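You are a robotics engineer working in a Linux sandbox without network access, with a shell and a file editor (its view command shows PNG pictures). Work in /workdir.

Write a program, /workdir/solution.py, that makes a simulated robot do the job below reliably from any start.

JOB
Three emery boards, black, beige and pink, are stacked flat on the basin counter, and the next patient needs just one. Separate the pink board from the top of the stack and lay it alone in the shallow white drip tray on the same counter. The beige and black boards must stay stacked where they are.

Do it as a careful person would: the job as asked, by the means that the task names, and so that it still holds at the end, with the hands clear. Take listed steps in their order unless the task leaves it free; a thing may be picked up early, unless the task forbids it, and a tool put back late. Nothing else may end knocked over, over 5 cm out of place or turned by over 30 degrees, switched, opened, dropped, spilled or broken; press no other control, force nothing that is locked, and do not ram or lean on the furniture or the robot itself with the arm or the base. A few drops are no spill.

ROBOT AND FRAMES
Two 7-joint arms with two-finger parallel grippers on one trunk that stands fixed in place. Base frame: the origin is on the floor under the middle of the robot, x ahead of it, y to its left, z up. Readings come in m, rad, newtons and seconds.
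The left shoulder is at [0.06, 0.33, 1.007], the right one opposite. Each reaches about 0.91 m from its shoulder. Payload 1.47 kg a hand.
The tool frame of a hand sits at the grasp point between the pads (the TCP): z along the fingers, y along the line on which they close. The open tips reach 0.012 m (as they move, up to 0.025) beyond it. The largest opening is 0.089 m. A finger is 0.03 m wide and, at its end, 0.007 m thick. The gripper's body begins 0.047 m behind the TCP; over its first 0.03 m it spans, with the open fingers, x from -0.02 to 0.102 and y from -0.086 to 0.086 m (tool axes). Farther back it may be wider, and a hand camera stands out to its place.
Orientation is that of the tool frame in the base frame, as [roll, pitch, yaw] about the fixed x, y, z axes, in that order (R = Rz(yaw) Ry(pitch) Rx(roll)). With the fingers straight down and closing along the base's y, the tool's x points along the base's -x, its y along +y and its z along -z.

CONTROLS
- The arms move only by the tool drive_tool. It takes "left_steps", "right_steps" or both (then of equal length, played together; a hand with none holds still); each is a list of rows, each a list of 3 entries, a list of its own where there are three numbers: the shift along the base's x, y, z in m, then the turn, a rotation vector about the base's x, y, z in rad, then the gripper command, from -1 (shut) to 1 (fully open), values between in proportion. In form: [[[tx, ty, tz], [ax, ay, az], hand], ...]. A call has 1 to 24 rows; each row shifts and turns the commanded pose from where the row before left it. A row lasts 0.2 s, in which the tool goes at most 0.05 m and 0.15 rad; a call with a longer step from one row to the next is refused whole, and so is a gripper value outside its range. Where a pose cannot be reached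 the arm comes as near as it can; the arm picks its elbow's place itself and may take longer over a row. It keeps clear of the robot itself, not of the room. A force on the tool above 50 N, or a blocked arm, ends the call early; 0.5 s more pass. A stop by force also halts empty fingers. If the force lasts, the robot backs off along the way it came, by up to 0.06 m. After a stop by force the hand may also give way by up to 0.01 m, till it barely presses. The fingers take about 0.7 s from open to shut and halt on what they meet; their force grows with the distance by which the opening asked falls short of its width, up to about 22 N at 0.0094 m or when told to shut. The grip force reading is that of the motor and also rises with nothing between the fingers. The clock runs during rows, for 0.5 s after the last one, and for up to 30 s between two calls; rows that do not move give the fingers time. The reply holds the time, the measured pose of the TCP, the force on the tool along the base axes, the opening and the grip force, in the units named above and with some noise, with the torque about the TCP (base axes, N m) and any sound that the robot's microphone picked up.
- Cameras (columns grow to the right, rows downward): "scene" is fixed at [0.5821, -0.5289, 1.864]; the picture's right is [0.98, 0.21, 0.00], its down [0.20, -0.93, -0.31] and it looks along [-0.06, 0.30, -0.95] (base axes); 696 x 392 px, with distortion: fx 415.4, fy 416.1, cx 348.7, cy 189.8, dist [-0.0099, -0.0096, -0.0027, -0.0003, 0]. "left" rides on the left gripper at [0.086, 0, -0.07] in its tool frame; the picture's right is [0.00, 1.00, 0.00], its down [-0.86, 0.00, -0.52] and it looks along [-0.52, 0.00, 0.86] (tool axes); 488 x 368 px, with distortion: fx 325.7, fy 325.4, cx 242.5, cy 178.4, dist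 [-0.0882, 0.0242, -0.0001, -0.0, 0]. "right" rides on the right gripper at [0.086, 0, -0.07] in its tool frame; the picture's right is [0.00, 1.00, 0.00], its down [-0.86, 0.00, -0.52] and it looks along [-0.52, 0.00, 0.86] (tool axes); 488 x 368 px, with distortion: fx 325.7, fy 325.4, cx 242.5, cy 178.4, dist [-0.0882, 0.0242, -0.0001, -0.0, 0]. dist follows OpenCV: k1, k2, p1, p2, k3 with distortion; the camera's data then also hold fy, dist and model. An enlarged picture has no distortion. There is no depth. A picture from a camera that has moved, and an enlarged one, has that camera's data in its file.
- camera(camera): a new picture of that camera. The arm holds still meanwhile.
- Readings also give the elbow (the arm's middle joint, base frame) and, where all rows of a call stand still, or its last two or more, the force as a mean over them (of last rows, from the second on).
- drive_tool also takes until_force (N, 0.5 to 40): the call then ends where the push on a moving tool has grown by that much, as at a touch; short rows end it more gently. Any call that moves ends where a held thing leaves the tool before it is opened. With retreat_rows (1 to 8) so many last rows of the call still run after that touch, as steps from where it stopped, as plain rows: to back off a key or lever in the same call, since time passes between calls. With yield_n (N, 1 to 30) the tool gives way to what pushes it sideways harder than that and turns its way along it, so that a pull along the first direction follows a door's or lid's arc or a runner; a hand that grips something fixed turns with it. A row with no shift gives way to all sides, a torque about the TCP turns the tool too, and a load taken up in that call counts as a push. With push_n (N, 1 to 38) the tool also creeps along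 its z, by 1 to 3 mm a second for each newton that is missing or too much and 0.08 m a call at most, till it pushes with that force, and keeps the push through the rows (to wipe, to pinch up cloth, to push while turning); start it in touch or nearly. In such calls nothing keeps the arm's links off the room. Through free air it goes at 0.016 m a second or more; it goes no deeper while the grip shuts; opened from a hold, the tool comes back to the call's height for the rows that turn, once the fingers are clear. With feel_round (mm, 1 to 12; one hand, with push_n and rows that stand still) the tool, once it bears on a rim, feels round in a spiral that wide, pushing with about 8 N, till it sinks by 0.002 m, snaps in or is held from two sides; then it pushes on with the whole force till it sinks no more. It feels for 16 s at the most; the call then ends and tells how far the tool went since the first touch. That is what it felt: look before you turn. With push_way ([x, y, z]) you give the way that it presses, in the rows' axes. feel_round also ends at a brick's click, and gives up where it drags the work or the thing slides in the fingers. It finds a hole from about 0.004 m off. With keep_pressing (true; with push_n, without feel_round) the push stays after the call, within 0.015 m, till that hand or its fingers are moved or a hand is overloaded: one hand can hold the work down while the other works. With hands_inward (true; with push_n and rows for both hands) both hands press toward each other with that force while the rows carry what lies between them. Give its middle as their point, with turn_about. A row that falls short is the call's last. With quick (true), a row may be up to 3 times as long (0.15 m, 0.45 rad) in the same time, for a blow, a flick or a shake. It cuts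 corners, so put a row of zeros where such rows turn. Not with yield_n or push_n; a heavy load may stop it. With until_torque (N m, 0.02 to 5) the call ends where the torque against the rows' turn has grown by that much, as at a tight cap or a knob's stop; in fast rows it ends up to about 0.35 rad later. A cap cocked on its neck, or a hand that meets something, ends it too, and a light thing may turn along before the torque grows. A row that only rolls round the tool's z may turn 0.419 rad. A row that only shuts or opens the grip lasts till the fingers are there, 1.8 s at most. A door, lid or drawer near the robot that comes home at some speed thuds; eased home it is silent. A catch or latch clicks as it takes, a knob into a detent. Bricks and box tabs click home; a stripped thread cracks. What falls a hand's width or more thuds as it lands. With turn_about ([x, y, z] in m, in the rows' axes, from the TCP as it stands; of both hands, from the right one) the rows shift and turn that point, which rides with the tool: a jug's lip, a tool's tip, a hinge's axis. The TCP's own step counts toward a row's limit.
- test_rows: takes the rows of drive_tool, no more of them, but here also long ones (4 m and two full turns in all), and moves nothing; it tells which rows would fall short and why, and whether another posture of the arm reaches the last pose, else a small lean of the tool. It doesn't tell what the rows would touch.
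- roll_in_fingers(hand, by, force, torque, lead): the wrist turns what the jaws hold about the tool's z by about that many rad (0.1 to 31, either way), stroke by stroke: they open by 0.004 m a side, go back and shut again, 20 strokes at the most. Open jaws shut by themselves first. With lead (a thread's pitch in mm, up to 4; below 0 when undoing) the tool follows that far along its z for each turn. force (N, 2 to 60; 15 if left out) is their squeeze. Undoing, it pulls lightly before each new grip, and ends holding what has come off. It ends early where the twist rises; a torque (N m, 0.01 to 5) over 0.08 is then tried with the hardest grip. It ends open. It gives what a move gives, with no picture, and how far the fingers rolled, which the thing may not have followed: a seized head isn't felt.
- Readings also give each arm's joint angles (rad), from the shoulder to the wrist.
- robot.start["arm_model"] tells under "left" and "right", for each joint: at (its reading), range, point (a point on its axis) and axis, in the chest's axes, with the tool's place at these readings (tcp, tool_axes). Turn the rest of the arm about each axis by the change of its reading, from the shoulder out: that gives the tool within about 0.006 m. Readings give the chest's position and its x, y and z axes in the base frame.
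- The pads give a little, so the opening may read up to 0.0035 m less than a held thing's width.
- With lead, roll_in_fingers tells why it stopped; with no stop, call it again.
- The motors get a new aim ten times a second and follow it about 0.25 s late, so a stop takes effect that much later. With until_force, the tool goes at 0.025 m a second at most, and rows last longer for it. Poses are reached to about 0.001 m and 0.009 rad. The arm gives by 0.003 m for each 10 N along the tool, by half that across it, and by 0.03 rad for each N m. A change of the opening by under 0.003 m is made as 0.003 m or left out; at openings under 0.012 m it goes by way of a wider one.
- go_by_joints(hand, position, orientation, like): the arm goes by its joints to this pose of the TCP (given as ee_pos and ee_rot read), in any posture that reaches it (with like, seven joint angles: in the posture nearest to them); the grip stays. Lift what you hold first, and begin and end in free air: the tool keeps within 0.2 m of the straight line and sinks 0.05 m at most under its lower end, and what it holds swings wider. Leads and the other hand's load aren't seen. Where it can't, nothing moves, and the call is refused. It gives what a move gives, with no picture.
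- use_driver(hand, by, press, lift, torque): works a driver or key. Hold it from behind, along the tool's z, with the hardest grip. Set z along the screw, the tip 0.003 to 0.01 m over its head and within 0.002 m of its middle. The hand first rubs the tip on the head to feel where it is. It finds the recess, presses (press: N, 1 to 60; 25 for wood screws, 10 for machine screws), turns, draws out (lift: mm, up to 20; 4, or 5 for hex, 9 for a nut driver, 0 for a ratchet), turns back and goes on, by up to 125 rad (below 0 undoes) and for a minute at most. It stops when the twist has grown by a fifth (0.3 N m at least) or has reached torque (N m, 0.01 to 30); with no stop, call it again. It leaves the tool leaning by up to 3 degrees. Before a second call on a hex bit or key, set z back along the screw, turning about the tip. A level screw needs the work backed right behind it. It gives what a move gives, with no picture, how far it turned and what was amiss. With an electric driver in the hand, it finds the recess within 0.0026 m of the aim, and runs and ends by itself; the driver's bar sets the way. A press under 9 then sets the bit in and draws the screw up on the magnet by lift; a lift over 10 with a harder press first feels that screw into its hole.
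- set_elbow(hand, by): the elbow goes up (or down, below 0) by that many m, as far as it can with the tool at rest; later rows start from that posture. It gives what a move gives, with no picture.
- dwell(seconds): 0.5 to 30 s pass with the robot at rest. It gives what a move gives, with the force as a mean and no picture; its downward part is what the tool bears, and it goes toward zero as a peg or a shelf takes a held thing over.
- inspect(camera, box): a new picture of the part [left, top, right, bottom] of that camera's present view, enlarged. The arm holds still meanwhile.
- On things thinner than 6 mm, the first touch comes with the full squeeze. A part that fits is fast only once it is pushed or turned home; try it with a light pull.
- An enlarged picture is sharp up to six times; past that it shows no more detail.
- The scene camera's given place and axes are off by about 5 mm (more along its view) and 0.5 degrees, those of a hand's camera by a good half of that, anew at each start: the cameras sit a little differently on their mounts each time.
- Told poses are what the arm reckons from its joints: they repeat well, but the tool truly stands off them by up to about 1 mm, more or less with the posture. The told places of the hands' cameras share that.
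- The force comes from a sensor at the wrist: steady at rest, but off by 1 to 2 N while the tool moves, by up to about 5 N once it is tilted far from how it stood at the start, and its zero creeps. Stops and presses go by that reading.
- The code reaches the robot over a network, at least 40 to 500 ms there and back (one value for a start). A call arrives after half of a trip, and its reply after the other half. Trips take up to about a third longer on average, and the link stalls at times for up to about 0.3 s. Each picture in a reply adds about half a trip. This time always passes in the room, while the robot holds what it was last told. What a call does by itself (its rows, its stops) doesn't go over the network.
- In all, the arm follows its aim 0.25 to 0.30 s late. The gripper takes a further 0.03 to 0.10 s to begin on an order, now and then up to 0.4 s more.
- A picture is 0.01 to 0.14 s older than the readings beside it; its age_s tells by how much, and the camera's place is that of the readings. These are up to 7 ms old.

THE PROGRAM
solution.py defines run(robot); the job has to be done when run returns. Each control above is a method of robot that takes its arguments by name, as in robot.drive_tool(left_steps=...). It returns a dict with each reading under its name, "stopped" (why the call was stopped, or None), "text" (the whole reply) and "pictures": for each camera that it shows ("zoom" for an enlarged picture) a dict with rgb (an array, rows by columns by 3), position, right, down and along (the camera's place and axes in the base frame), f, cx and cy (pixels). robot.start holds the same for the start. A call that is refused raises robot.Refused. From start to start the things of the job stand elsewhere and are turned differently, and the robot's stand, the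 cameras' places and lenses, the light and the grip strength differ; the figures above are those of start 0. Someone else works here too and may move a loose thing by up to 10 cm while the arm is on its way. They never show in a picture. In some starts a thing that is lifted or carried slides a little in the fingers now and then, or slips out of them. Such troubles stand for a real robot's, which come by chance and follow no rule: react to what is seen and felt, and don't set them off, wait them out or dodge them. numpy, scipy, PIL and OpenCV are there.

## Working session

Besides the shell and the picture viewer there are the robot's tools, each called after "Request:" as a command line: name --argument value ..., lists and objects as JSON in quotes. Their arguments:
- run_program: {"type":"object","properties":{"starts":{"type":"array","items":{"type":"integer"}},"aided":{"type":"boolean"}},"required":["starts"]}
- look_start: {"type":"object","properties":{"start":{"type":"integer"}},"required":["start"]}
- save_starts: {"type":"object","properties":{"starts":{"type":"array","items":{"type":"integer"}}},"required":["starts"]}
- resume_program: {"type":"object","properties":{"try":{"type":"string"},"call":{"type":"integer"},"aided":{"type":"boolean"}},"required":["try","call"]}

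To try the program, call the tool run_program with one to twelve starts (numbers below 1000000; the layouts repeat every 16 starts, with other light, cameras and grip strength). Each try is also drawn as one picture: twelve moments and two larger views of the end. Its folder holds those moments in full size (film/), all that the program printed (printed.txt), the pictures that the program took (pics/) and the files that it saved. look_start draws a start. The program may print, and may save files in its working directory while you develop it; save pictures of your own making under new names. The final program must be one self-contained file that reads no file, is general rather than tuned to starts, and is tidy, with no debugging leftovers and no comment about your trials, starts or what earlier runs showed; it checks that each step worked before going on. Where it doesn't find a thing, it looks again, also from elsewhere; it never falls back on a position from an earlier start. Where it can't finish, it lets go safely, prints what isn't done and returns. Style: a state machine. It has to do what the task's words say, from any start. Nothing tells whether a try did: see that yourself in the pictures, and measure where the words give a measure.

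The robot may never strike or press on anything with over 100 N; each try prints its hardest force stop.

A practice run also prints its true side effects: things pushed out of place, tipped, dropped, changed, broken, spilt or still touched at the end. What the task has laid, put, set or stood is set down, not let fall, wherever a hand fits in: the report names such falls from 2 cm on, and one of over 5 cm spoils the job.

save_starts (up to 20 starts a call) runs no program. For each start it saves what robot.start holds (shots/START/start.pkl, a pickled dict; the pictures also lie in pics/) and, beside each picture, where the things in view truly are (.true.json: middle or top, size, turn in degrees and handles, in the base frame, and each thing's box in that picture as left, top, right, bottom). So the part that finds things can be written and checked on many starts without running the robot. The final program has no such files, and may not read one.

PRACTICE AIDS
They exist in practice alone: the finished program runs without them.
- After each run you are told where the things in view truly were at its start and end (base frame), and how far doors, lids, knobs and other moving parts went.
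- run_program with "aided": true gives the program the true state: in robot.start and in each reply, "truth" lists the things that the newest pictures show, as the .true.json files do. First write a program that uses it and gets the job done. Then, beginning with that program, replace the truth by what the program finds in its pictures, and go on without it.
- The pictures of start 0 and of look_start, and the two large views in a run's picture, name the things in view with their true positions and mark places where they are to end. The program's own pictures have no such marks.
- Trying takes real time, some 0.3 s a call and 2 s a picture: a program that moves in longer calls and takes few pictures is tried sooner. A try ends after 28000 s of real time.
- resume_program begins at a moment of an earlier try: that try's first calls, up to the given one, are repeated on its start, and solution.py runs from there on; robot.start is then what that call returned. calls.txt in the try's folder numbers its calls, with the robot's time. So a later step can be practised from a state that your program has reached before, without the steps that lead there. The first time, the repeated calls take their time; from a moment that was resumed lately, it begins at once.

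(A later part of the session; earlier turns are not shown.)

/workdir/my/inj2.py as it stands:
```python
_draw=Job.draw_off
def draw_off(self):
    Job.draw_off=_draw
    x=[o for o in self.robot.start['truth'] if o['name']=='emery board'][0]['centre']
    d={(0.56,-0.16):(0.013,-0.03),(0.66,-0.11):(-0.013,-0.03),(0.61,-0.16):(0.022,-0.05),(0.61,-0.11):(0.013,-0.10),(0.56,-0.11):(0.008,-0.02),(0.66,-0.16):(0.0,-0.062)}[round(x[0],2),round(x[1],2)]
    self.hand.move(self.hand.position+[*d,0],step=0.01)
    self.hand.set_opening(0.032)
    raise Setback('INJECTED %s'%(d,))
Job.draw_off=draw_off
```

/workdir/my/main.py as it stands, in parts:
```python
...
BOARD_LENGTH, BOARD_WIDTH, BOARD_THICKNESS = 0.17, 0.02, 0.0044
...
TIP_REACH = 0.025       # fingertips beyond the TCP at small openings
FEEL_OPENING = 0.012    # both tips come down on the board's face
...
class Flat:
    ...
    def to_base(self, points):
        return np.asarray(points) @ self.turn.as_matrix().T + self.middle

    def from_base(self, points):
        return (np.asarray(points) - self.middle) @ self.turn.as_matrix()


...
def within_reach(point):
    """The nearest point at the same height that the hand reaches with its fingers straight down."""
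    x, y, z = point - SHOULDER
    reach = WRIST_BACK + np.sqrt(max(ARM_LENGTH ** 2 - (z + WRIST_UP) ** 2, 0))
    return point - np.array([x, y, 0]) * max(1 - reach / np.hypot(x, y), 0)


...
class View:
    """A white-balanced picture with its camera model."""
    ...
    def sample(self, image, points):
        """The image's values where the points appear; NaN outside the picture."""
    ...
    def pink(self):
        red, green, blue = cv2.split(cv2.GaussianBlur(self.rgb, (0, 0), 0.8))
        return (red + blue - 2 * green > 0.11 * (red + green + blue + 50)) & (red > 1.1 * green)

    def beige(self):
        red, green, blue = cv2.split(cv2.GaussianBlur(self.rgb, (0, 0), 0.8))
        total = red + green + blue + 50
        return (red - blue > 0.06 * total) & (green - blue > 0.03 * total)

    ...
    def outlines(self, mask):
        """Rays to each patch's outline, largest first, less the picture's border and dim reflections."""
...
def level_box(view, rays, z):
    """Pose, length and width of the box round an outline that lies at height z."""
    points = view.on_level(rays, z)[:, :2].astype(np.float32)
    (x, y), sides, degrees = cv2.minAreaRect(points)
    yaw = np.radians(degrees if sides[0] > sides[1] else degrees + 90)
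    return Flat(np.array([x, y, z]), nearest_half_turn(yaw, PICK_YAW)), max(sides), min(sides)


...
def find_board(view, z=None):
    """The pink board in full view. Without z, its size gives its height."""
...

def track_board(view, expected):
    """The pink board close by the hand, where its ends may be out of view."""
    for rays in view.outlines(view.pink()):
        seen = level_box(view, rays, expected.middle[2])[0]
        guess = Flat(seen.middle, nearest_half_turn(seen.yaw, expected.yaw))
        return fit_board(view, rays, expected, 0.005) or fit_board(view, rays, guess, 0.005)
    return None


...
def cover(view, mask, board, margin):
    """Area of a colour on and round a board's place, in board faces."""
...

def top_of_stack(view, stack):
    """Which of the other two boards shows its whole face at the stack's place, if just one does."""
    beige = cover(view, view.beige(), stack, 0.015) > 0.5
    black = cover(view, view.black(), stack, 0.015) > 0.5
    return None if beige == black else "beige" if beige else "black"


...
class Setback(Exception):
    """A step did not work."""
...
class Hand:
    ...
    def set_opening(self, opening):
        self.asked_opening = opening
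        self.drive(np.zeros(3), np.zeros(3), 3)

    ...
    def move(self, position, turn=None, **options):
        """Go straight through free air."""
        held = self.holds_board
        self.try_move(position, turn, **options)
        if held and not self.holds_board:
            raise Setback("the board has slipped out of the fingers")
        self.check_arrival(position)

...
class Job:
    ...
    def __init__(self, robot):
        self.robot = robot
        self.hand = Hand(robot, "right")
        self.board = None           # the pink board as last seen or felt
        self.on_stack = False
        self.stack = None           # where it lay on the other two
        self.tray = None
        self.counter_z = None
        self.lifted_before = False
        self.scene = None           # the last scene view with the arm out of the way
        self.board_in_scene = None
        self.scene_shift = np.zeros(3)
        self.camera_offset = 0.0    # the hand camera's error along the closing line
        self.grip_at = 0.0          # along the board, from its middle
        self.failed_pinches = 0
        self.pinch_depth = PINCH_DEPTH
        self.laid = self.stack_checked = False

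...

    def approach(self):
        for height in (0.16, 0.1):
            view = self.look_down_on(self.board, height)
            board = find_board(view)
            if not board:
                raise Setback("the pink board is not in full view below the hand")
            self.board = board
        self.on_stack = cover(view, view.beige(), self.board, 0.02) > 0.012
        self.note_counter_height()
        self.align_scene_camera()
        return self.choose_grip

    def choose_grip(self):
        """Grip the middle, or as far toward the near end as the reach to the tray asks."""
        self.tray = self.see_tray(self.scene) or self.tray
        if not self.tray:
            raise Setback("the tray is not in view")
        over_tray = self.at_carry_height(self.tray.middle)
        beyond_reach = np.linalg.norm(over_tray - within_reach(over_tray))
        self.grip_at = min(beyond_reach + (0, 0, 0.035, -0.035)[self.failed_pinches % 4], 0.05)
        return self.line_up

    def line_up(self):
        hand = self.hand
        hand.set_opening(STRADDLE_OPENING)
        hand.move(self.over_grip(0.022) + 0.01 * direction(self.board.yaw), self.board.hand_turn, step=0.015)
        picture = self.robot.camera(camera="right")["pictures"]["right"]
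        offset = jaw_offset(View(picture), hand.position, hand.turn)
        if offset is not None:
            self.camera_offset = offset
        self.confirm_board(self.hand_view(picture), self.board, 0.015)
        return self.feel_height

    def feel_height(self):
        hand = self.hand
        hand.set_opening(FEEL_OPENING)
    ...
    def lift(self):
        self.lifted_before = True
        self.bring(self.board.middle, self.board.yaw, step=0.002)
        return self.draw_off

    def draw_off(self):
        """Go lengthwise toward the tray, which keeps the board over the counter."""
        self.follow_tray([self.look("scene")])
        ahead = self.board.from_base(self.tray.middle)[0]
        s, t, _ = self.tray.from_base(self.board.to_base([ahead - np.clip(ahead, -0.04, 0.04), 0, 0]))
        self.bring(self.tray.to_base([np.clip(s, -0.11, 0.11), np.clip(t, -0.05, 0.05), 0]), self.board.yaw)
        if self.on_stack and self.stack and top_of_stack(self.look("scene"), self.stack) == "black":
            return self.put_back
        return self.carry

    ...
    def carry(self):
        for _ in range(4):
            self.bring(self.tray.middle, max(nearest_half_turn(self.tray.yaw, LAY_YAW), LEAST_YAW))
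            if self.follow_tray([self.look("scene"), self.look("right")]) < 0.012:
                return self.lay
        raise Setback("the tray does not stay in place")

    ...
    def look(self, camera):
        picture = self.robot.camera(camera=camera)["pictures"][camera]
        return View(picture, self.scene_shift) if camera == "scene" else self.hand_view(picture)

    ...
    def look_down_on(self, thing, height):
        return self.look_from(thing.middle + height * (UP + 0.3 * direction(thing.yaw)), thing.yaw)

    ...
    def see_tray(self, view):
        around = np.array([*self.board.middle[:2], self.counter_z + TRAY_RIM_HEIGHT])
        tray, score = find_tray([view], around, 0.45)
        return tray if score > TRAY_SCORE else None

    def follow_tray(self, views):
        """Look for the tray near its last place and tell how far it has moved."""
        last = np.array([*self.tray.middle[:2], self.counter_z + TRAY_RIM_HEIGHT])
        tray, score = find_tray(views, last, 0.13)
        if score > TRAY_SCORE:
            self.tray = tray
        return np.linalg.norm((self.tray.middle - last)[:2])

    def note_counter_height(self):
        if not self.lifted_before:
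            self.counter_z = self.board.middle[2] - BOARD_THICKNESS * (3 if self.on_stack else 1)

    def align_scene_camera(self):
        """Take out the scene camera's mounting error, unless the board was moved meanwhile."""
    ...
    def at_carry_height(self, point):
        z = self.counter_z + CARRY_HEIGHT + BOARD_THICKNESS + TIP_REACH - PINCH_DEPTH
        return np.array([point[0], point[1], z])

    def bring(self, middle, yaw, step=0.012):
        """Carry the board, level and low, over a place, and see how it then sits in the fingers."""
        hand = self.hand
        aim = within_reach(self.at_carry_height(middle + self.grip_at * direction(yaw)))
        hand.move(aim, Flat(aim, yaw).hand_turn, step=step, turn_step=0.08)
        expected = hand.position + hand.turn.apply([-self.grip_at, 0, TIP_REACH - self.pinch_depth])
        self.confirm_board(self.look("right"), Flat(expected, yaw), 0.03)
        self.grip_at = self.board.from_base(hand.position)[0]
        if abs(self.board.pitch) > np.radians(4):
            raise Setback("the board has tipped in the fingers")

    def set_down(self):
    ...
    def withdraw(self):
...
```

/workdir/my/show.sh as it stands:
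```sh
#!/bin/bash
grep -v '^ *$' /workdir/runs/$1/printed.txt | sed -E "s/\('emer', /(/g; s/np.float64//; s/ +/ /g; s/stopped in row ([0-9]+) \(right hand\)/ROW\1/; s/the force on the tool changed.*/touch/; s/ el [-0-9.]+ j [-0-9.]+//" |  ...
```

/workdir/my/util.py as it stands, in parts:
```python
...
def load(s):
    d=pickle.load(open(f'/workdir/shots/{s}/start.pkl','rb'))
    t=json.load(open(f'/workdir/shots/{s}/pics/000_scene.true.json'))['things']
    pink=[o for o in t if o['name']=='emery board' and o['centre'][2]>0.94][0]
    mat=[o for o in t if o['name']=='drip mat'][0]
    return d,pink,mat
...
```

```bash
cd /workdir && for s in 0 1 2 3 22; do echo == $s; my/show.sh 013_start$s 130 | grep -E '^[a-z_]+:|survey PIC' | sed -E "s/\('drip[^)]*\),? ?//" | cut -c1-105 | head -14; done; cd my; python3 - <<'EOF'
import pickle,cv2,numpy as np
ims=[]
for s in (0,1,2,22):
    L=[x for x in pickle.load(open(f'/workdir/runs/013_start{s}/log.pkl','rb')) if x[0]=='approach']
    ims.append(np.vstack([L[k][2]['pictures']['right']['rgb'][...,::-1] for k in (2,3)])[:,64:424])
cv2.imwrite('awk.png',np.hstack(ims))
EOF
```

```text
== 0
2 survey PIC scene [([0.56, -0.16, 0.941], -90.0, 0), ([0.56, -0.145, 0.937], -90.0, 0),
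draw_off: INJECTED (0.013, -0.03)
29 survey PIC scene [([0.583, -0.191, 0.94], -90.0, 90), ([0.56, -0.145, 0.937], -90.0, 0), ([0.56, -0.13
32 survey PIC right [([0.583, -0.191, 0.94], -90.0, 90), ([0.56, -0.145, 0.937], -90.0, 
34 survey PIC right [([0.583, -0.191, 0.94], -90.0, 90), ([0.56, -0.145, 0.937], -90.0, 0), ([0.56, -0.13
approach: the pink board is not in full view below the hand
40 survey PIC scene [([0.583, -0.191, 0.94], -90.0, 90), ([0.56, -0.145, 0.937], -90.0, 0), ([0.56, -0.13
42 survey PIC right [([0.583, -0.191, 0.94], -90.0, 90), ([0.56, -0.145, 0.937], -90.0, 
44 survey PIC right [([0.583, -0.191, 0.94], -90.0, 90), ([0.56, -0.145, 0.937], -90.0, 0), ([0.56, -0.13
approach: the pink board is not in full view below the hand
50 survey PIC scene [([0.583, -0.191, 0.94], -90.0, 90), ([0.56, -0.145, 0.937], -90.0, 0), ([0.56, -0.13
52 survey PIC right [([0.583, -0.191, 0.94], -90.0, 90), ([0.56, -0.145, 0.937], -90.0, 
54 survey PIC right [([0.583, -0.191, 0.94], -90.0, 90), ([0.56, -0.145, 0.937], -90.0, 0), ([0.56, -0.13
approach: the pink board is not in full view below the hand
== 1
2 survey PIC scene [([0.66, -0.11, 0.941], -90.0, 0), ([0.66, -0.095, 0.937], -90.0, 0)
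draw_off: INJECTED (-0.013, -0.03)
28 survey PIC scene [([0.641, -0.14, 0.937], -89.0, 27)]
pinch: the fingers did not get hold of the board's edges
50 survey PIC scene [([0.639, -0.14, 0.932], -89.0, 0)]
pinch: the fingers did not get hold of the board's edges
72 survey PIC scene [([0.639, -0.14, 0.932], -89.0, 0)]
pinch: the fingers did not get hold of the board's edges
94 survey PIC scene [([0.639, -0.14, 0.932], -89.0, 0)]
pinch: the fingers did not get hold of the board's edges
116 survey PIC scene [([0.639, -0.14, 0.932], -89.0, 0)]
pinch: the fingers did not get hold of the board's edges
138 survey PIC scene [([0.639, -0.14, 0.932], -89.0, 0)]
pinch: the fingers did not get hold of the board's edges
== 2
2 survey PIC scene [([0.61, -0.16, 0.941], -90.0, 0), ([0.61, -0.145, 0.937], -90.0, 0)]
draw_off: INJECTED (0.022, -0.05)
28 survey PIC scene [([0.632, -0.21, 0.932], -91.0, 0), ([0.61, -0.145, 0.937], -90.0, 0), ([0.61, -0.13,
feel_height: the pink board is not where it should be
48 survey PIC scene [([0.638, -0.209, 0.932], -90.0, 0), ([0.618, -0.138, 0.937], -90.0, 0), ([0.616, -0.
pinch: the fingers did not get hold of the board's edges
70 survey PIC scene [([0.638, -0.209, 0.932], -90.0, 0), ([0.618, -0.138, 0.937], -90.0, 0), ([0.616, -0.
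pinch: the fingers did not get hold of the board's edges
92 survey PIC scene [([0.638, -0.209, 0.932], -90.0, 0), ([0.618, -0.138, 0.937], -90.0, 0), ([0.616, -0.
pinch: the fingers did not get hold of the board's edges
114 survey PIC scene [([0.638, -0.209, 0.932], -90.0, 0), ([0.618, -0.138, 0.937], -90.0, 0), ([0.616, -0
pinch: the fingers did not get hold of the board's edges
136 survey PIC scene [([0.638, -0.209, 0.932], -90.0, 0), ([0.617, -0.138, 0.937], -90.0, 0), ([0.615, -0
pinch: the fingers did not get hold of the board's edges
== 3
2 survey PIC scene [([0.61, -0.11, 0.941], -90.0, 0), ([0.61, -0.095, 0.937], -90.0, 0)]
draw_off: INJECTED (0.013, -0.1)
28 survey PIC scene [([0.625, -0.211, 0.941], -91.0, 4), ([0.61, -0.095, 0.937], -90.0, 0)]
61 survey PIC scene [([0.678, -0.368, 0.936], 176.0, 0), ([0.61, -0.095, 0.937], -90.0, 0)]
== 22
2 survey PIC scene [([0.56, -0.11, 0.941], -90.0, 0), ([0.56, -0.095, 0.937], -90.0, 0
draw_off: INJECTED (0.008, -0.02)
28 survey PIC scene [([0.58, -0.129, 0.937], -90.0, 27), ([0.56, -0.095, 0.937], -90.0, 0), ([0.56, -0.08
pinch: the fingers did not get hold of the board's edges
50 survey PIC scene [([0.582, -0.129, 0.932], -90.0, 0), ([0.559, -0.095, 0.937], -90.0, 0), ([0.56, -0.0
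pinch: the fingers did not get hold of the board's edges
72 survey PIC scene [([0.582, -0.129, 0.932], -90.0, 0), ([0.559, -0.095, 0.937], -90.0, 0), ([0.56, -0.0
pinch: the fingers did not get hold of the board's edges
94 survey PIC scene [([0.582, -0.129, 0.932], -90.0, 0), ([0.56, -0.095, 0.937], -91.0, 0), ([0.56, -0.08
pinch: the fingers did not get hold of the board's edges
116 survey PIC scene [([0.582, -0.129, 0.932], -90.0, 0), ([0.56, -0.094, 0.937], -91.0, 0), ([0.56, -0.0
pinch: the fingers did not get hold of the board's edges
138 survey PIC scene [([0.582, -0.129, 0.932], -90.0, 0), ([0.561, -0.094, 0.937], -91.0, 0), ([0.56, -0.
pinch: the fingers did not get hold of the board's edges
```

View /workdir/my/awk.png

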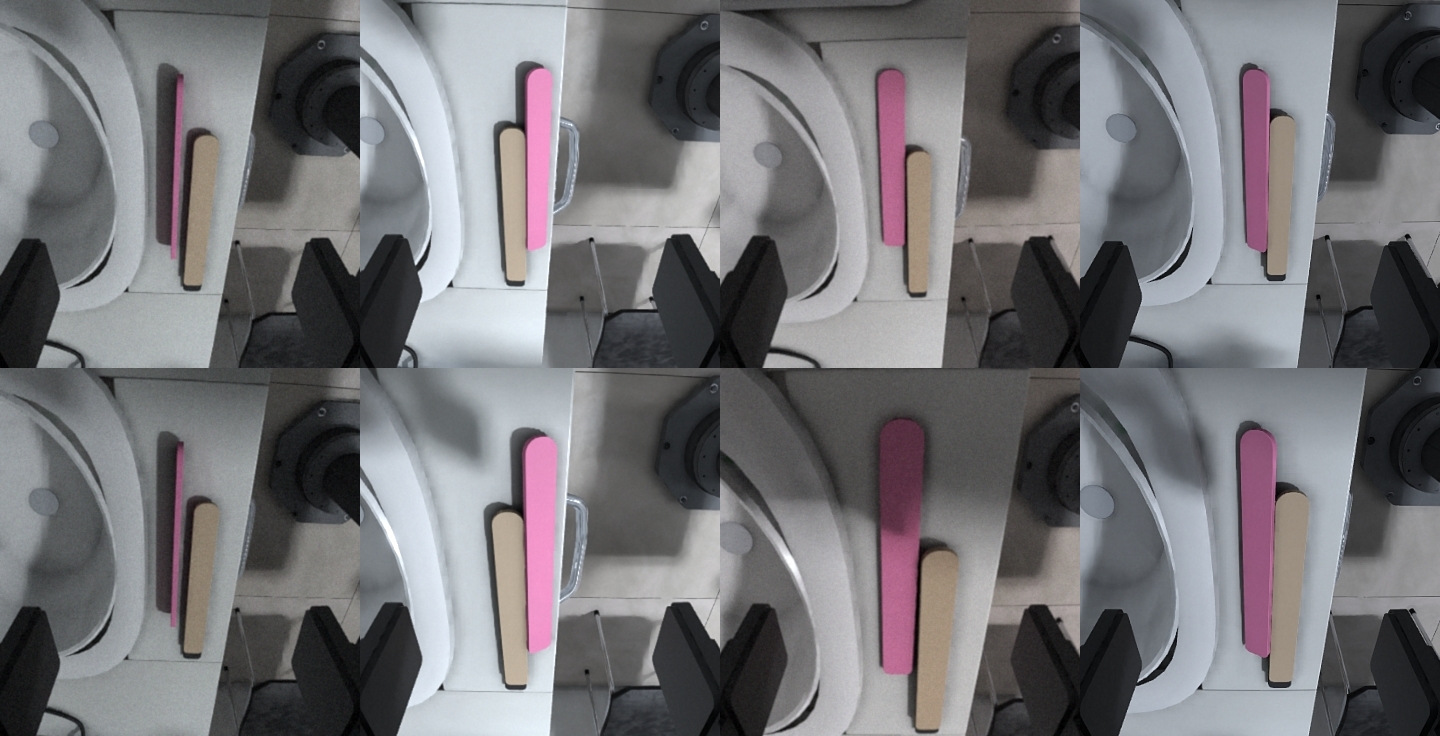

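```bash
cd /workdir/my && python3 - <<'EOF'
s=open('main.py').read()
s=s.replace('''def track_board(view, expected):''','''def find_upright_board(view, z):
    """The upper edge, at height z, of the pink board where it stands on its long edge."""
    for rays in view.outlines(view.pink()):
        edge, length, width = level_box(view, rays, z)
        if abs(length - BOARD_LENGTH) < 0.025 and width < 0.7 * BOARD_WIDTH:
            return edge
    return None


def track_board(view, expected):''')
s=s.replace('''def top_of_stack(view, stack):''','''def free_grip(view, board, wanted):
    """The first place along the board, from the wanted one on, with no beige board next to it."""
    s, t = np.meshgrid(np.arange(-0.1, 0.1, 0.001), (-0.027, -0.023, 0.023, 0.027))
    points = board.to_base(np.stack([s, t, np.zeros_like(s)], axis=-1))
    taken = s[view.sample(view.beige().astype(float), points) > 0.5]
    places = np.arange(wanted, BOARD_LENGTH / 2, 0.001)
    return next((at for at in places if np.all(np.abs(taken - at) > 0.02)), BOARD_LENGTH / 2)


def top_of_stack(view, stack):''')
a=s.index('    def approach(self):');b=s.index('    def line_up(self):')
s=s[:a]+'''    def approach(self):
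        for height in (0.16, 0.1):
            self.close_view = view = self.look_down_on(self.board, height)
            self.board = find_board(view)
            if not self.board:
                return self.tip_over
        self.on_stack = cover(view, view.beige(), self.board, 0.02) > 0.012
        self.note_counter_height()
        self.align_scene_camera()
        return self.choose_grip

    def tip_over(self):
        """Nudge a board that has landed on its edge, so that it falls away from the counter's front."""
        edge = self.lifted_before and find_upright_board(self.close_view, self.counter_z + BOARD_WIDTH)
        if not edge:
            raise Setback("the pink board is not in full view below the hand")
        self.hand.set_opening(FEEL_OPENING)
        for across, gap, step in ((-0.025, 0.015, 0.015), (-0.025, -0.005, 0.004), (-0.003, -0.005, 0.003)):
            self.hand.move(edge.to_base([0, across, TIP_REACH + gap]), edge.hand_turn, step=step)
        self.withdraw()
        return self.survey

    def choose_grip(self):
        """Grip the middle, or as far toward the near end as the reach to the tray or the stack asks."""
        self.tray = self.see_tray(self.scene) or self.tray
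        if not self.tray:
            raise Setback("the tray is not in view")
        over_tray = self.at_carry_height(self.tray.middle)
        beyond_reach = np.linalg.norm(over_tray - within_reach(over_tray))
        wanted = min(beyond_reach + (0, 0, 0.035, -0.035)[self.failed_pinches % 4], 0.05)
        self.grip_at = free_grip(self.close_view, self.board, wanted) if self.lifted_before else wanted
        self.hemmed_in = self.grip_at > wanted
        return self.line_up

'''+s[b:]
s=s.replace('''        self.bring(self.board.middle, self.board.yaw, step=0.002)
        return self.draw_off
''','''        self.bring(self.board.middle, self.board.yaw, step=0.002)
        return self.draw_clear if self.hemmed_in else self.draw_off

    def draw_clear(self):
        """Pull a board that lay against the stack out by its end, to take it anew."""
        self.bring(self.board.to_base([self.grip_at + 0.015, 0, 0]), self.board.yaw, step=0.008)
        return self.lay
''')
s=s.replace('''        self.follow_tray([self.look("scene")])
        ahead''','''        self.check_level()
        self.follow_tray([self.look("scene")])
        ahead''')
s=s.replace('''        for _ in range(4):
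            self.bring(self.tray.middle''','''        for _ in range(4):
            self.check_level()
            self.bring(self.tray.middle''')
s=s.replace('''        self.grip_at = self.board.from_base(hand.position)[0]
        if abs(self.board.pitch)''','''        self.grip_at = self.board.from_base(hand.position)[0]

    def check_level(self):
        if abs(self.board.pitch)''')
s=s.replace('''        self.on_stack = False
        self.stack = None ''','''        self.on_stack = self.hemmed_in = False
        self.stack = None ''')
s=s.replace('''        self.board_in_scene = None
''','''        self.board_in_scene = None
        self.close_view = None      # the last view of the whole board from the hand
''')
open('main.py','w').write(s)
EOF
cat main.py dev_tail.py inj2.py > ../solution.py
```

```text
(no output)
```

Request:
run_program --starts '[0,1,2,22]' --aided true

```text
start 0: the program ran to its end; ended at 188 s after 108 calls; force stops 0; side effects: none; picture: runs/014_start0/film.png
truly, at the start (base frame, m): emery board middle [0.56, -0.16, 0.941], turned -90.0 degrees; drip mat top [0.626, -0.445, 0.934], turned 8.0 degrees; drip tray middle [0.626, -0.445, 0.934], turned 8.0 degrees; emery board middle [0.56, -0.13, 0.932], turned -90.0 degrees; emery board middle [0.56, -0.145, 0.937], turned -90.0 degrees
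truly, at the end (base frame, m): emery board middle [0.626, -0.445, 0.936], turned -172.0 degrees; drip mat top [0.626, -0.445, 0.934], turned 8.0 degrees; emery board middle [0.557, -0.145, 0.937], turned -89.0 degrees; pot autoclave start button middle [0.615, 0.367, 0.97], slid to -0.0 (shut 0.0, open 0.003); emery board middle [0.554, -0.13, 0.932], turned -87.0 degrees; air pump power switch middle [0.703, 0.159, 0.992], turned to -10.0 degrees (shut -10.0, open 10.0); drip tray middle [0.626, -0.445, 0.934], turned 8.0 degrees
truly, parts that move: pot autoclave start button slides from 0 (shut) to 3 (open) mm: -0 at the start, -0 to -0 on the way, -0 at the end; air pump power switch turns from -10 (shut) to 10 (open) degrees: -10 at the start, -10 to -10 on the way, -10 at the end; cold tap turns from 0 (shut) to 120 (open) degrees: 0 at the start, 0 to 0 on the way, 0 at the end; hot tap turns from 0 (shut) to 120 (open) degrees: 0 at the start, 0 to 0 on the way, 0 at the end; towel dispenser cover turns from 0 (shut) to 92 (open) degrees: -0 at the start, -0 to -0 on the way, -0 at the end
.9378] y-172.1 p-0.2)
      find_tray (F([ 0.6247 -0.4441  0.9381] y8.0 p0.0), np.float64(0.9944073124380917))
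      room_in_tray 0.03200977432192838
      cover 0.8639212154521437
      cover 0.001158363473720552
Done: the pink board lies alone in the drip tray, the other two are still stacked.
.

start 1: the program ran to its end; ended at 139 s after 89 calls; force stops 0; side effects: none; picture: runs/014_start1/film.png
truly, at the start (base frame, m): emery board middle [0.66, -0.11, 0.941], turned -90.0 degrees; drip mat top [0.752, -0.387, 0.934], turned -1.0 degrees; drip tray middle [0.752, -0.387, 0.934], turned -1.0 degrees; emery board middle [0.66, -0.095, 0.937], turned -90.0 degrees; emery board middle [0.66, -0.08, 0.932], turned -90.0 degrees
truly, at the end (base frame, m): emery board middle [0.751, -0.387, 0.936], turned 178.0 degrees; drip mat top [0.752, -0.387, 0.934], turned -1.0 degrees
truly, parts that move: cold tap turns from 0 (shut) to 120 (open) degrees: 0 at the start, 0 to 0 on the way, 0 at the end; hot tap turns from 0 (shut) to 120 (open) degrees: 0 at the start, 0 to 0 on the way, 0 at the end; air pump power switch turns from -10 (shut) to 10 (open) degrees: -10 at the start, -10 to -10 on the way, -10 at the end; towel dispenser cover turns from 0 (shut) to 92 (open) degrees: -0 at the start, -0 to -0 on the way, -0 at the end
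379] y-181.6 p0.1)
      find_tray (F([ 0.7541 -0.3875  0.9382] y178.0 p0.0), np.float64(1.0261998914186121))
      room_in_tray 0.03393777700037871
      cover 0.7517381314110828
      cover 0.0007176841760168439
Done: the pink board lies alone in the drip tray, the other two are still stacked.
.

start 2: the program ran to its end; ended at 387 s after 249 calls; force stops 0; side effects: none; picture: runs/014_start2/film.png
truly, at the start (base frame, m): emery board middle [0.61, -0.16, 0.941], turned -90.0 degrees; drip mat top [0.723, -0.429, 0.934], turned -1.0 degrees; emery board middle [0.61, -0.13, 0.932], turned -90.0 degrees; emery board middle [0.61, -0.145, 0.937], turned -90.0 degrees; air pump power switch middle [0.753, 0.159, 0.992], turned to -10.0 degrees (shut -10.0, open 10.0); air pump middle [0.75, 0.2, 0.966], turned -98.0 degrees
truly, at the end (base frame, m): emery board middle [0.636, -0.209, 0.932], turned -89.0 degrees; drip mat top [0.723, -0.429, 0.934], turned -1.0 degrees; pot autoclave start button middle [0.665, 0.367, 0.97], slid to -0.0 (shut 0.0, open 0.003); emery board middle [0.608, -0.144, 0.937], turned -89.0 degrees; emery board middle [0.61, -0.129, 0.932], turned -90.0 degrees; air pump power switch middle [0.753, 0.159, 0.992], turned to -10.0 degrees (shut -10.0, open 10.0); air pump middle [0.75, 0.2, 0.966], turned -98.0 degrees
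truly, parts that move: air pump power switch turns from -10 (shut) to 10 (open) degrees: -10 at the start, -10 to -10 on the way, -10 at the end; pot autoclave start button slides from 0 (shut) to 3 (open) mm: -0 at the start, -0 to -0 on the way, -0 at the end; cold tap turns from 0 (shut) to 120 (open) degrees: 0 at the start, 0 to 0 on the way, 0 at the end; hot tap turns from 0 (shut) to 120 (open) degrees: 0 at the start, 0 to 0 on the way, 0 at the end
.9    3.2  -89.1] F [-0.2, -0.2, -0.3] o 0.0323 0.0 el -0.212 j 1.318 
249 give_up JOINTS 387.0 [0.2998, -0.2796, 1.1895] [-179.9   -0.1 -120.2] F [-0.3, -0.1, 0.2] o 0.0323 0.1 el -0.17 j [-0.86 -0.86  0.47  1.94  0.38  1.98  1.71] 
Not done: the pink board was not seen to lie in the drip tray.
.

start 22: the program ran to its end; ended at 537 s after 358 calls; force stops 0; side effects: none; picture: runs/014_start22/film.png
truly, at the start (base frame, m): emery board middle [0.56, -0.11, 0.941], turned -90.0 degrees; drip mat top [0.654, -0.372, 0.934], turned -11.0 degrees; emery board middle [0.56, -0.08, 0.932], turned -90.0 degrees; emery board middle [0.56, -0.095, 0.937], turned -90.0 degrees; air pump power switch middle [0.703, 0.209, 0.992], turned to -10.0 degrees (shut -10.0, open 10.0); drip tray middle [0.654, -0.372, 0.934], turned -11.0 degrees; air pump middle [0.7, 0.25, 0.966], turned -98.0 degrees
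truly, at the end (base frame, m): emery board middle [0.592, -0.128, 0.932], turned -91.0 degrees; drip mat top [0.654, -0.372, 0.934], turned -11.0 degrees; pot autoclave start button middle [0.615, 0.417, 0.97], slid to -0.0 (shut 0.0, open 0.003); emery board middle [0.56, -0.095, 0.937], turned -90.0 degrees; air pump power switch middle [0.703, 0.209, 0.992], turned to -10.0 degrees (shut -10.0, open 10.0); emery board middle [0.56, -0.08, 0.932], turned -90.0 degrees; pot autoclave latch middle [0.757, 0.348, 1.272], turned to 0.0 degrees (shut 0.0, open 90.0); air pump middle [0.7, 0.25, 0.966], turned -98.0 degrees; drip tray middle [0.654, -0.372, 0.934], turned -11.0 degrees
truly, parts that move: air pump power switch turns from -10 (shut) to 10 (open) degrees: -10 at the start, -10 to -10 on the way, -10 at the end; pot autoclave start button slides from 0 (shut) to 3 (open) mm: -0 at the start, -0 to -0 on the way, -0 at the end; pot autoclave latch turns from 0 (shut) to 90 (open) degrees: 0 at the start, 0 to 0 on the way, 0 at the end; cold tap turns from 0 (shut) to 120 (open) degrees: 0 at the start, 0 to 0 on the way, 0 at the end; hot tap turns from 0 (shut) to 120 (open) degrees: 0 at the start, 0 to 0 on the way, 0 at the end
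[-179.9   -0.3  -90.4] F [0.4, -0.2, -0.4] o 0.032 0.0 el -0.182 j 1.436 
358 give_up JOINTS 537.2 [0.3, -0.2801, 1.1897] [-179.9    0.1 -120.1] F [0.2, -0.6, -0.5] o 0.032 0.0 el -0.172 j [-0.85 -0.85  0.46  1.94  0.38  1.97  1.72] 
Not done: the pink board was not seen to lie in the drip tray.
.
```

```bash
cd /workdir && for s in 2 22; do echo == $s; my/show.sh 014_start$s 200 | sed -n '/INJECTED/,$p' | grep -E '^[a-z_]+:|feel_height PIC|survey PIC|pinch|touch|track_board' | sed -E "s/\('drip[^)]*\),? ?//" | cut -c1-115 | head -32; done;  for s in 0 1; do echo == $s; my/show.sh 014_start$s 200 | sed -n '/INJECTED/,$p' | grep -E '^[a-z_]+:|survey PIC scene|tip_over|draw_clear' | sed -E "s/\('drip[^)]*\),? ?//" | cut -c1-100 | head -14; done
```

```text
== 2
draw_off: INJECTED (0.022, -0.05)
28 survey PIC scene [([0.633, -0.21, 0.932], -90.0, 0), ([0.61, -0.145, 0.937], -90.0, 0), ([0.61, -0.13, 0.932], -
 track_board F([ 0.6327 -0.2259 0.9283] y-90.5 p3.8)
line_up: the pink board is not where it should be
42 survey PIC scene [([0.633, -0.21, 0.932], -90.0, 0), ([0.61, -0.145, 0.937], -90.0, 0), ([0.61, -0.13, 0.932], -
tip_over: the pink board is not in full view below the hand
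53 survey PIC scene [([0.633, -0.21, 0.932], -90.0, 0), ([0.61, -0.145, 0.937], -90.0, 0), ([0.61, -0.13, 0.932], -
 track_board F([ 0.6326 -0.2055 0.929 ] y-90.5 p3.3)
63 feel_height 94.2 [0.6326, -0.2445, 0.9608] [179.6 3.5 -90.6] F [-0.5, 0.0, 0.9] o 0.0115 0.1 ROW8: touch
66 feel_height PIC right [([0.636, -0.209, 0.932], -90.0, 0), ([0.61, -0.145, 0.937], -90.0, 0), ([0.61, -0.13, 0.9
 track_board F([ 0.6347 -0.2058 0.9322] y-89.5 p4.5)
67 pinch 97.8 [0.6344, -0.243, 0.9649] [-179.8 4.6 -89.4] F [-0.4, -0.1, -0.1] o 0.0315 0.0 
68 pinch 99.9 [0.6353, -0.2437, 0.9587] [-179.9 4.5 -89.2] F [-0.1, -0.3, 0.5] o 0.0315 0.0 ROW6: touch
pinch: the fingers did not get hold of the board's edges
74 survey PIC scene [([0.636, -0.209, 0.932], -90.0, 0), ([0.61, -0.145, 0.937], -90.0, 0), ([0.61, -0.13, 0.932], 
 track_board F([ 0.6351 -0.2273 0.9285] y-89.5 p4.4)
line_up: the pink board is not where it should be
88 survey PIC scene [([0.636, -0.209, 0.932], -90.0, 0), ([0.61, -0.145, 0.937], -90.0, 0), ([0.61, -0.13, 0.932], 
 track_board F([ 0.6352 -0.226 0.9282] y-89.6 p4.6)
line_up: the pink board is not where it should be
102 survey PIC scene [([0.636, -0.209, 0.932], -90.0, 0), ([0.61, -0.145, 0.937], -90.0, 0), ([0.61, -0.13, 0.932],
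 track_board F([ 0.6353 -0.226 0.9282] y-89.5 p4.3)
line_up: the pink board is not where it should be
116 survey PIC scene [([0.636, -0.209, 0.932], -90.0, 0), ([0.61, -0.145, 0.937], -90.0, 0), ([0.61, -0.13, 0.932],
 track_board F([ 0.6318 -0.2244 0.9288] y-89.5 p3.8)
line_up: the pink board is not where it should be
130 survey PIC scene [([0.636, -0.209, 0.932], -90.0, 0), ([0.61, -0.145, 0.937], -90.0, 0), ([0.61, -0.13, 0.932],
 track_board F([ 0.6317 -0.2251 0.9288] y-89.4 p3.9)
line_up: the pink board is not where it should be
144 survey PIC scene [([0.636, -0.209, 0.932], -90.0, 0), ([0.61, -0.145, 0.937], -90.0, 0), ([0.61, -0.13, 0.932],
 track_board F([ 0.6323 -0.2253 0.9281] y-89.4 p4.3)
line_up: the pink board is not where it should be
== 22
draw_off: INJECTED (0.008, -0.02)
28 survey PIC scene [([0.58, -0.129, 0.937], -90.0, 27), ([0.56, -0.095, 0.937], -90.0, 0), ([0.56, -0.08, 0.932], 
 track_board F([ 0.579 -0.1257 0.9341] y-89.7 p0.7)
39 feel_height 56.1 [0.5792, -0.1961, 0.9615] [179.9 -0.4 -89.4] F [0.0, -0.3, 0.1] o 0.012 0.0 ROW13: touch
42 feel_height PIC right [([0.582, -0.128, 0.932], -89.0, 0), ([0.56, -0.095, 0.937], -90.0, 0), ([0.56, -0.08, 0.9
 track_board F([ 0.5809 -0.1254 0.9356] y-88.1 p2.2)
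43 pinch 59.8 [0.5834, -0.1966, 0.9668] [180. 2.3 -88. ] F [0.2, 0.1, -0.3] o 0.032 0.0 
44 pinch 61.6 [0.5835, -0.1976, 0.9576] [180. 2.3 -88.1] F [0.3, -0.2, -0.1] o 0.032 0.0 
45 pinch 63.2 [0.5841, -0.1977, 0.9599] [-179.8 2.2 -88.1] F [-0.2, -0.3, 3.4] o 0.0147 0.1 
pinch: the fingers did not get hold of the board's edges
51 survey PIC scene [([0.589, -0.128, 0.932], -91.0, 0), ([0.56, -0.095, 0.937], -90.0, 0), ([0.56, -0.08, 0.932], 
 track_board F([ 0.5888 -0.1278 0.931 ] y-90.8 p0.1)
62 feel_height 91.5 [0.5882, -0.1989, 0.9594] [179.9 0.2 -91. ] F [0.1, -0.1, 0.5] o 0.012 0.1 ROW13: touch
65 feel_height PIC right [([0.59, -0.128, 0.932], -91.0, 0), ([0.56, -0.095, 0.937], -90.0, 0), ([0.56, -0.08, 0.93
 track_board F([ 0.5887 -0.1279 0.9313] y-90.9 p0.6)
66 pinch 95.2 [0.588, -0.1986, 0.9634] [179.9 0.3 -91. ] F [0.0, -0.3, 0.2] o 0.032 0.0 
67 pinch 96.9 [0.5875, -0.1989, 0.9597] [-179.6 0. -91. ] F [-1.0, -0.3, -0.1] o 0.0315 0.1 ROW5: touch
pinch: the fingers did not get hold of the board's edges
73 survey PIC scene [([0.59, -0.128, 0.932], -91.0, 0), ([0.56, -0.095, 0.937], -90.0, 0), ([0.56, -0.08, 0.932], -
 track_board F([ 0.5892 -0.1268 0.9301] y-91.0 p0.4)
84 feel_height 124.4 [0.5884, -0.198, 0.9594] [179.8 0. -90.8] F [-0.2, -0.4, 0.3] o 0.0115 0.1 ROW12: touch
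87 feel_height PIC right [([0.59, -0.128, 0.932], -91.0, 0), ([0.56, -0.095, 0.937], -90.0, 0), ([0.56, -0.08, 0.93
 track_board F([ 0.589 -0.1268 0.9306] y-90.8 p0.0)
88 pinch 128.1 [0.5887, -0.1976, 0.9633] [180. -0.3 -90.9] F [0.0, -0.3, -0.1] o 0.0315 0.2 
89 pinch 129.5 [0.5886, -0.1976, 0.9609] [179.9 -0.2 -90.9] F [-0.9, -0.1, 0.1] o 0.0313 0.1 ROW4: touch
pinch: the fingers did not get hold of the board's edges
95 survey PIC scene [([0.59, -0.128, 0.932], -91.0, 0), ([0.56, -0.095, 0.937], -90.0, 0), ([0.56, -0.08, 0.932], -
 track_board F([ 0.589 -0.1274 0.9308] y-90.8 p0.6)
106 feel_height 157.7 [0.5885, -0.1987, 0.9598] [-179.7 0.1 -90.6] F [0.0, -0.2, 0.1] o 0.012 0.1 ROW14: touch
109 feel_height PIC right [([0.59, -0.128, 0.932], -91.0, 0), ([0.56, -0.095, 0.937], -90.0, 0), ([0.56, -0.08, 0.9
 track_board F([ 0.5897 -0.1274 0.9308] y-90.7 p0.4)
110 pinch 161.4 [0.5887, -0.1978, 0.9635] [179.8 0.4 -90.6] F [0.0, -0.3, -0.3] o 0.032 0.0 
== 0
draw_off: INJECTED (0.013, -0.03)
28 survey PIC scene [([0.58, -0.189, 0.937], -90.0, 27), ([0.56, -0.145, 0.937], -90.0, 0), ([0.56, 
feel_height: the pink board is not where it should be
48 survey PIC scene [([0.581, -0.189, 0.932], -90.0, 0), ([0.56, -0.145, 0.937], -90.0, 0), ([0.56, 
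68 draw_clear 116.3 [0.5823, -0.3222, 0.9729] [180. -0.4 -89.7] F [0.0, -0.2, 0.1] o 0.0199 21.7 
69 draw_clear PIC right [([0.581, -0.262, 0.949], -90.0, 1), ([0.557, -0.145, 0.937], -89.0, 0), ([0
75 survey PIC scene [([0.581, -0.262, 0.932], -90.0, 0), ([0.557, -0.145, 0.937], -89.0, 0), ([0.554
108 survey PIC scene [([0.626, -0.445, 0.936], -172.0, 0), ([0.557, -0.145, 0.937], -89.0, 0), ([0.5
== 1
draw_off: INJECTED (-0.013, -0.03)
29 survey PIC scene [([0.64, -0.142, 0.937], -90.0, 27)]
49 draw_clear 73.9 [0.6399, -0.274, 0.9719] [-179.8 -0.1 -90. ] F [0.0, 0.0, -0.1] o 0.0199 20.6 
50 draw_clear PIC right [([0.64, -0.213, 0.947], -90.0, 0), ([0.66, -0.095, 0.937], -90.0, 0), ([0.6
56 survey PIC scene [([0.64, -0.213, 0.932], -90.0, 0)]
89 survey PIC scene [([0.751, -0.387, 0.936], 178.0, 0)]
```

```bash
cd /workdir/my; python3 - <<'EOF'
import pickle,cv2,numpy as np
from main import *
ims=[]
for s,st,k in ((2,'approach',3),(2,'line_up',1),(2,'feel_height',1),(22,'feel_height',3)):
    L=[x for x in pickle.load(open(f'/workdir/runs/014_start{s}/log.pkl','rb')) if x[0]==st]
    p=L[k][2]['pictures']['right'];v=View(p)
    m=np.dstack([v.pink()*255,v.beige()*255,v.pink()*255]).astype(np.uint8)
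    ims.append(np.vstack([p['rgb'][...,::-1],m])[:,64:424])
    if st=='line_up':
        for r in (10,20,30,40,50,60,70,80,100,150,200,300): print(r,cv2.GaussianBlur(v.rgb,(0,0),1.5)[r,238].round())
cv2.imwrite('awk.png',np.hstack(ims))
EOF
```

```text
10 [72. 73. 73.]
20 [63. 63. 63.]
30 [67. 68. 66.]
40 [70. 70. 69.]
50 [74. 74. 73.]
60 [76. 76. 75.]
70 [77. 77. 76.]
80 [72. 72. 72.]
100 [75. 76. 75.]
150 [64. 34. 48.]
200 [63. 35. 47.]
300 [169.  98. 133.]
```

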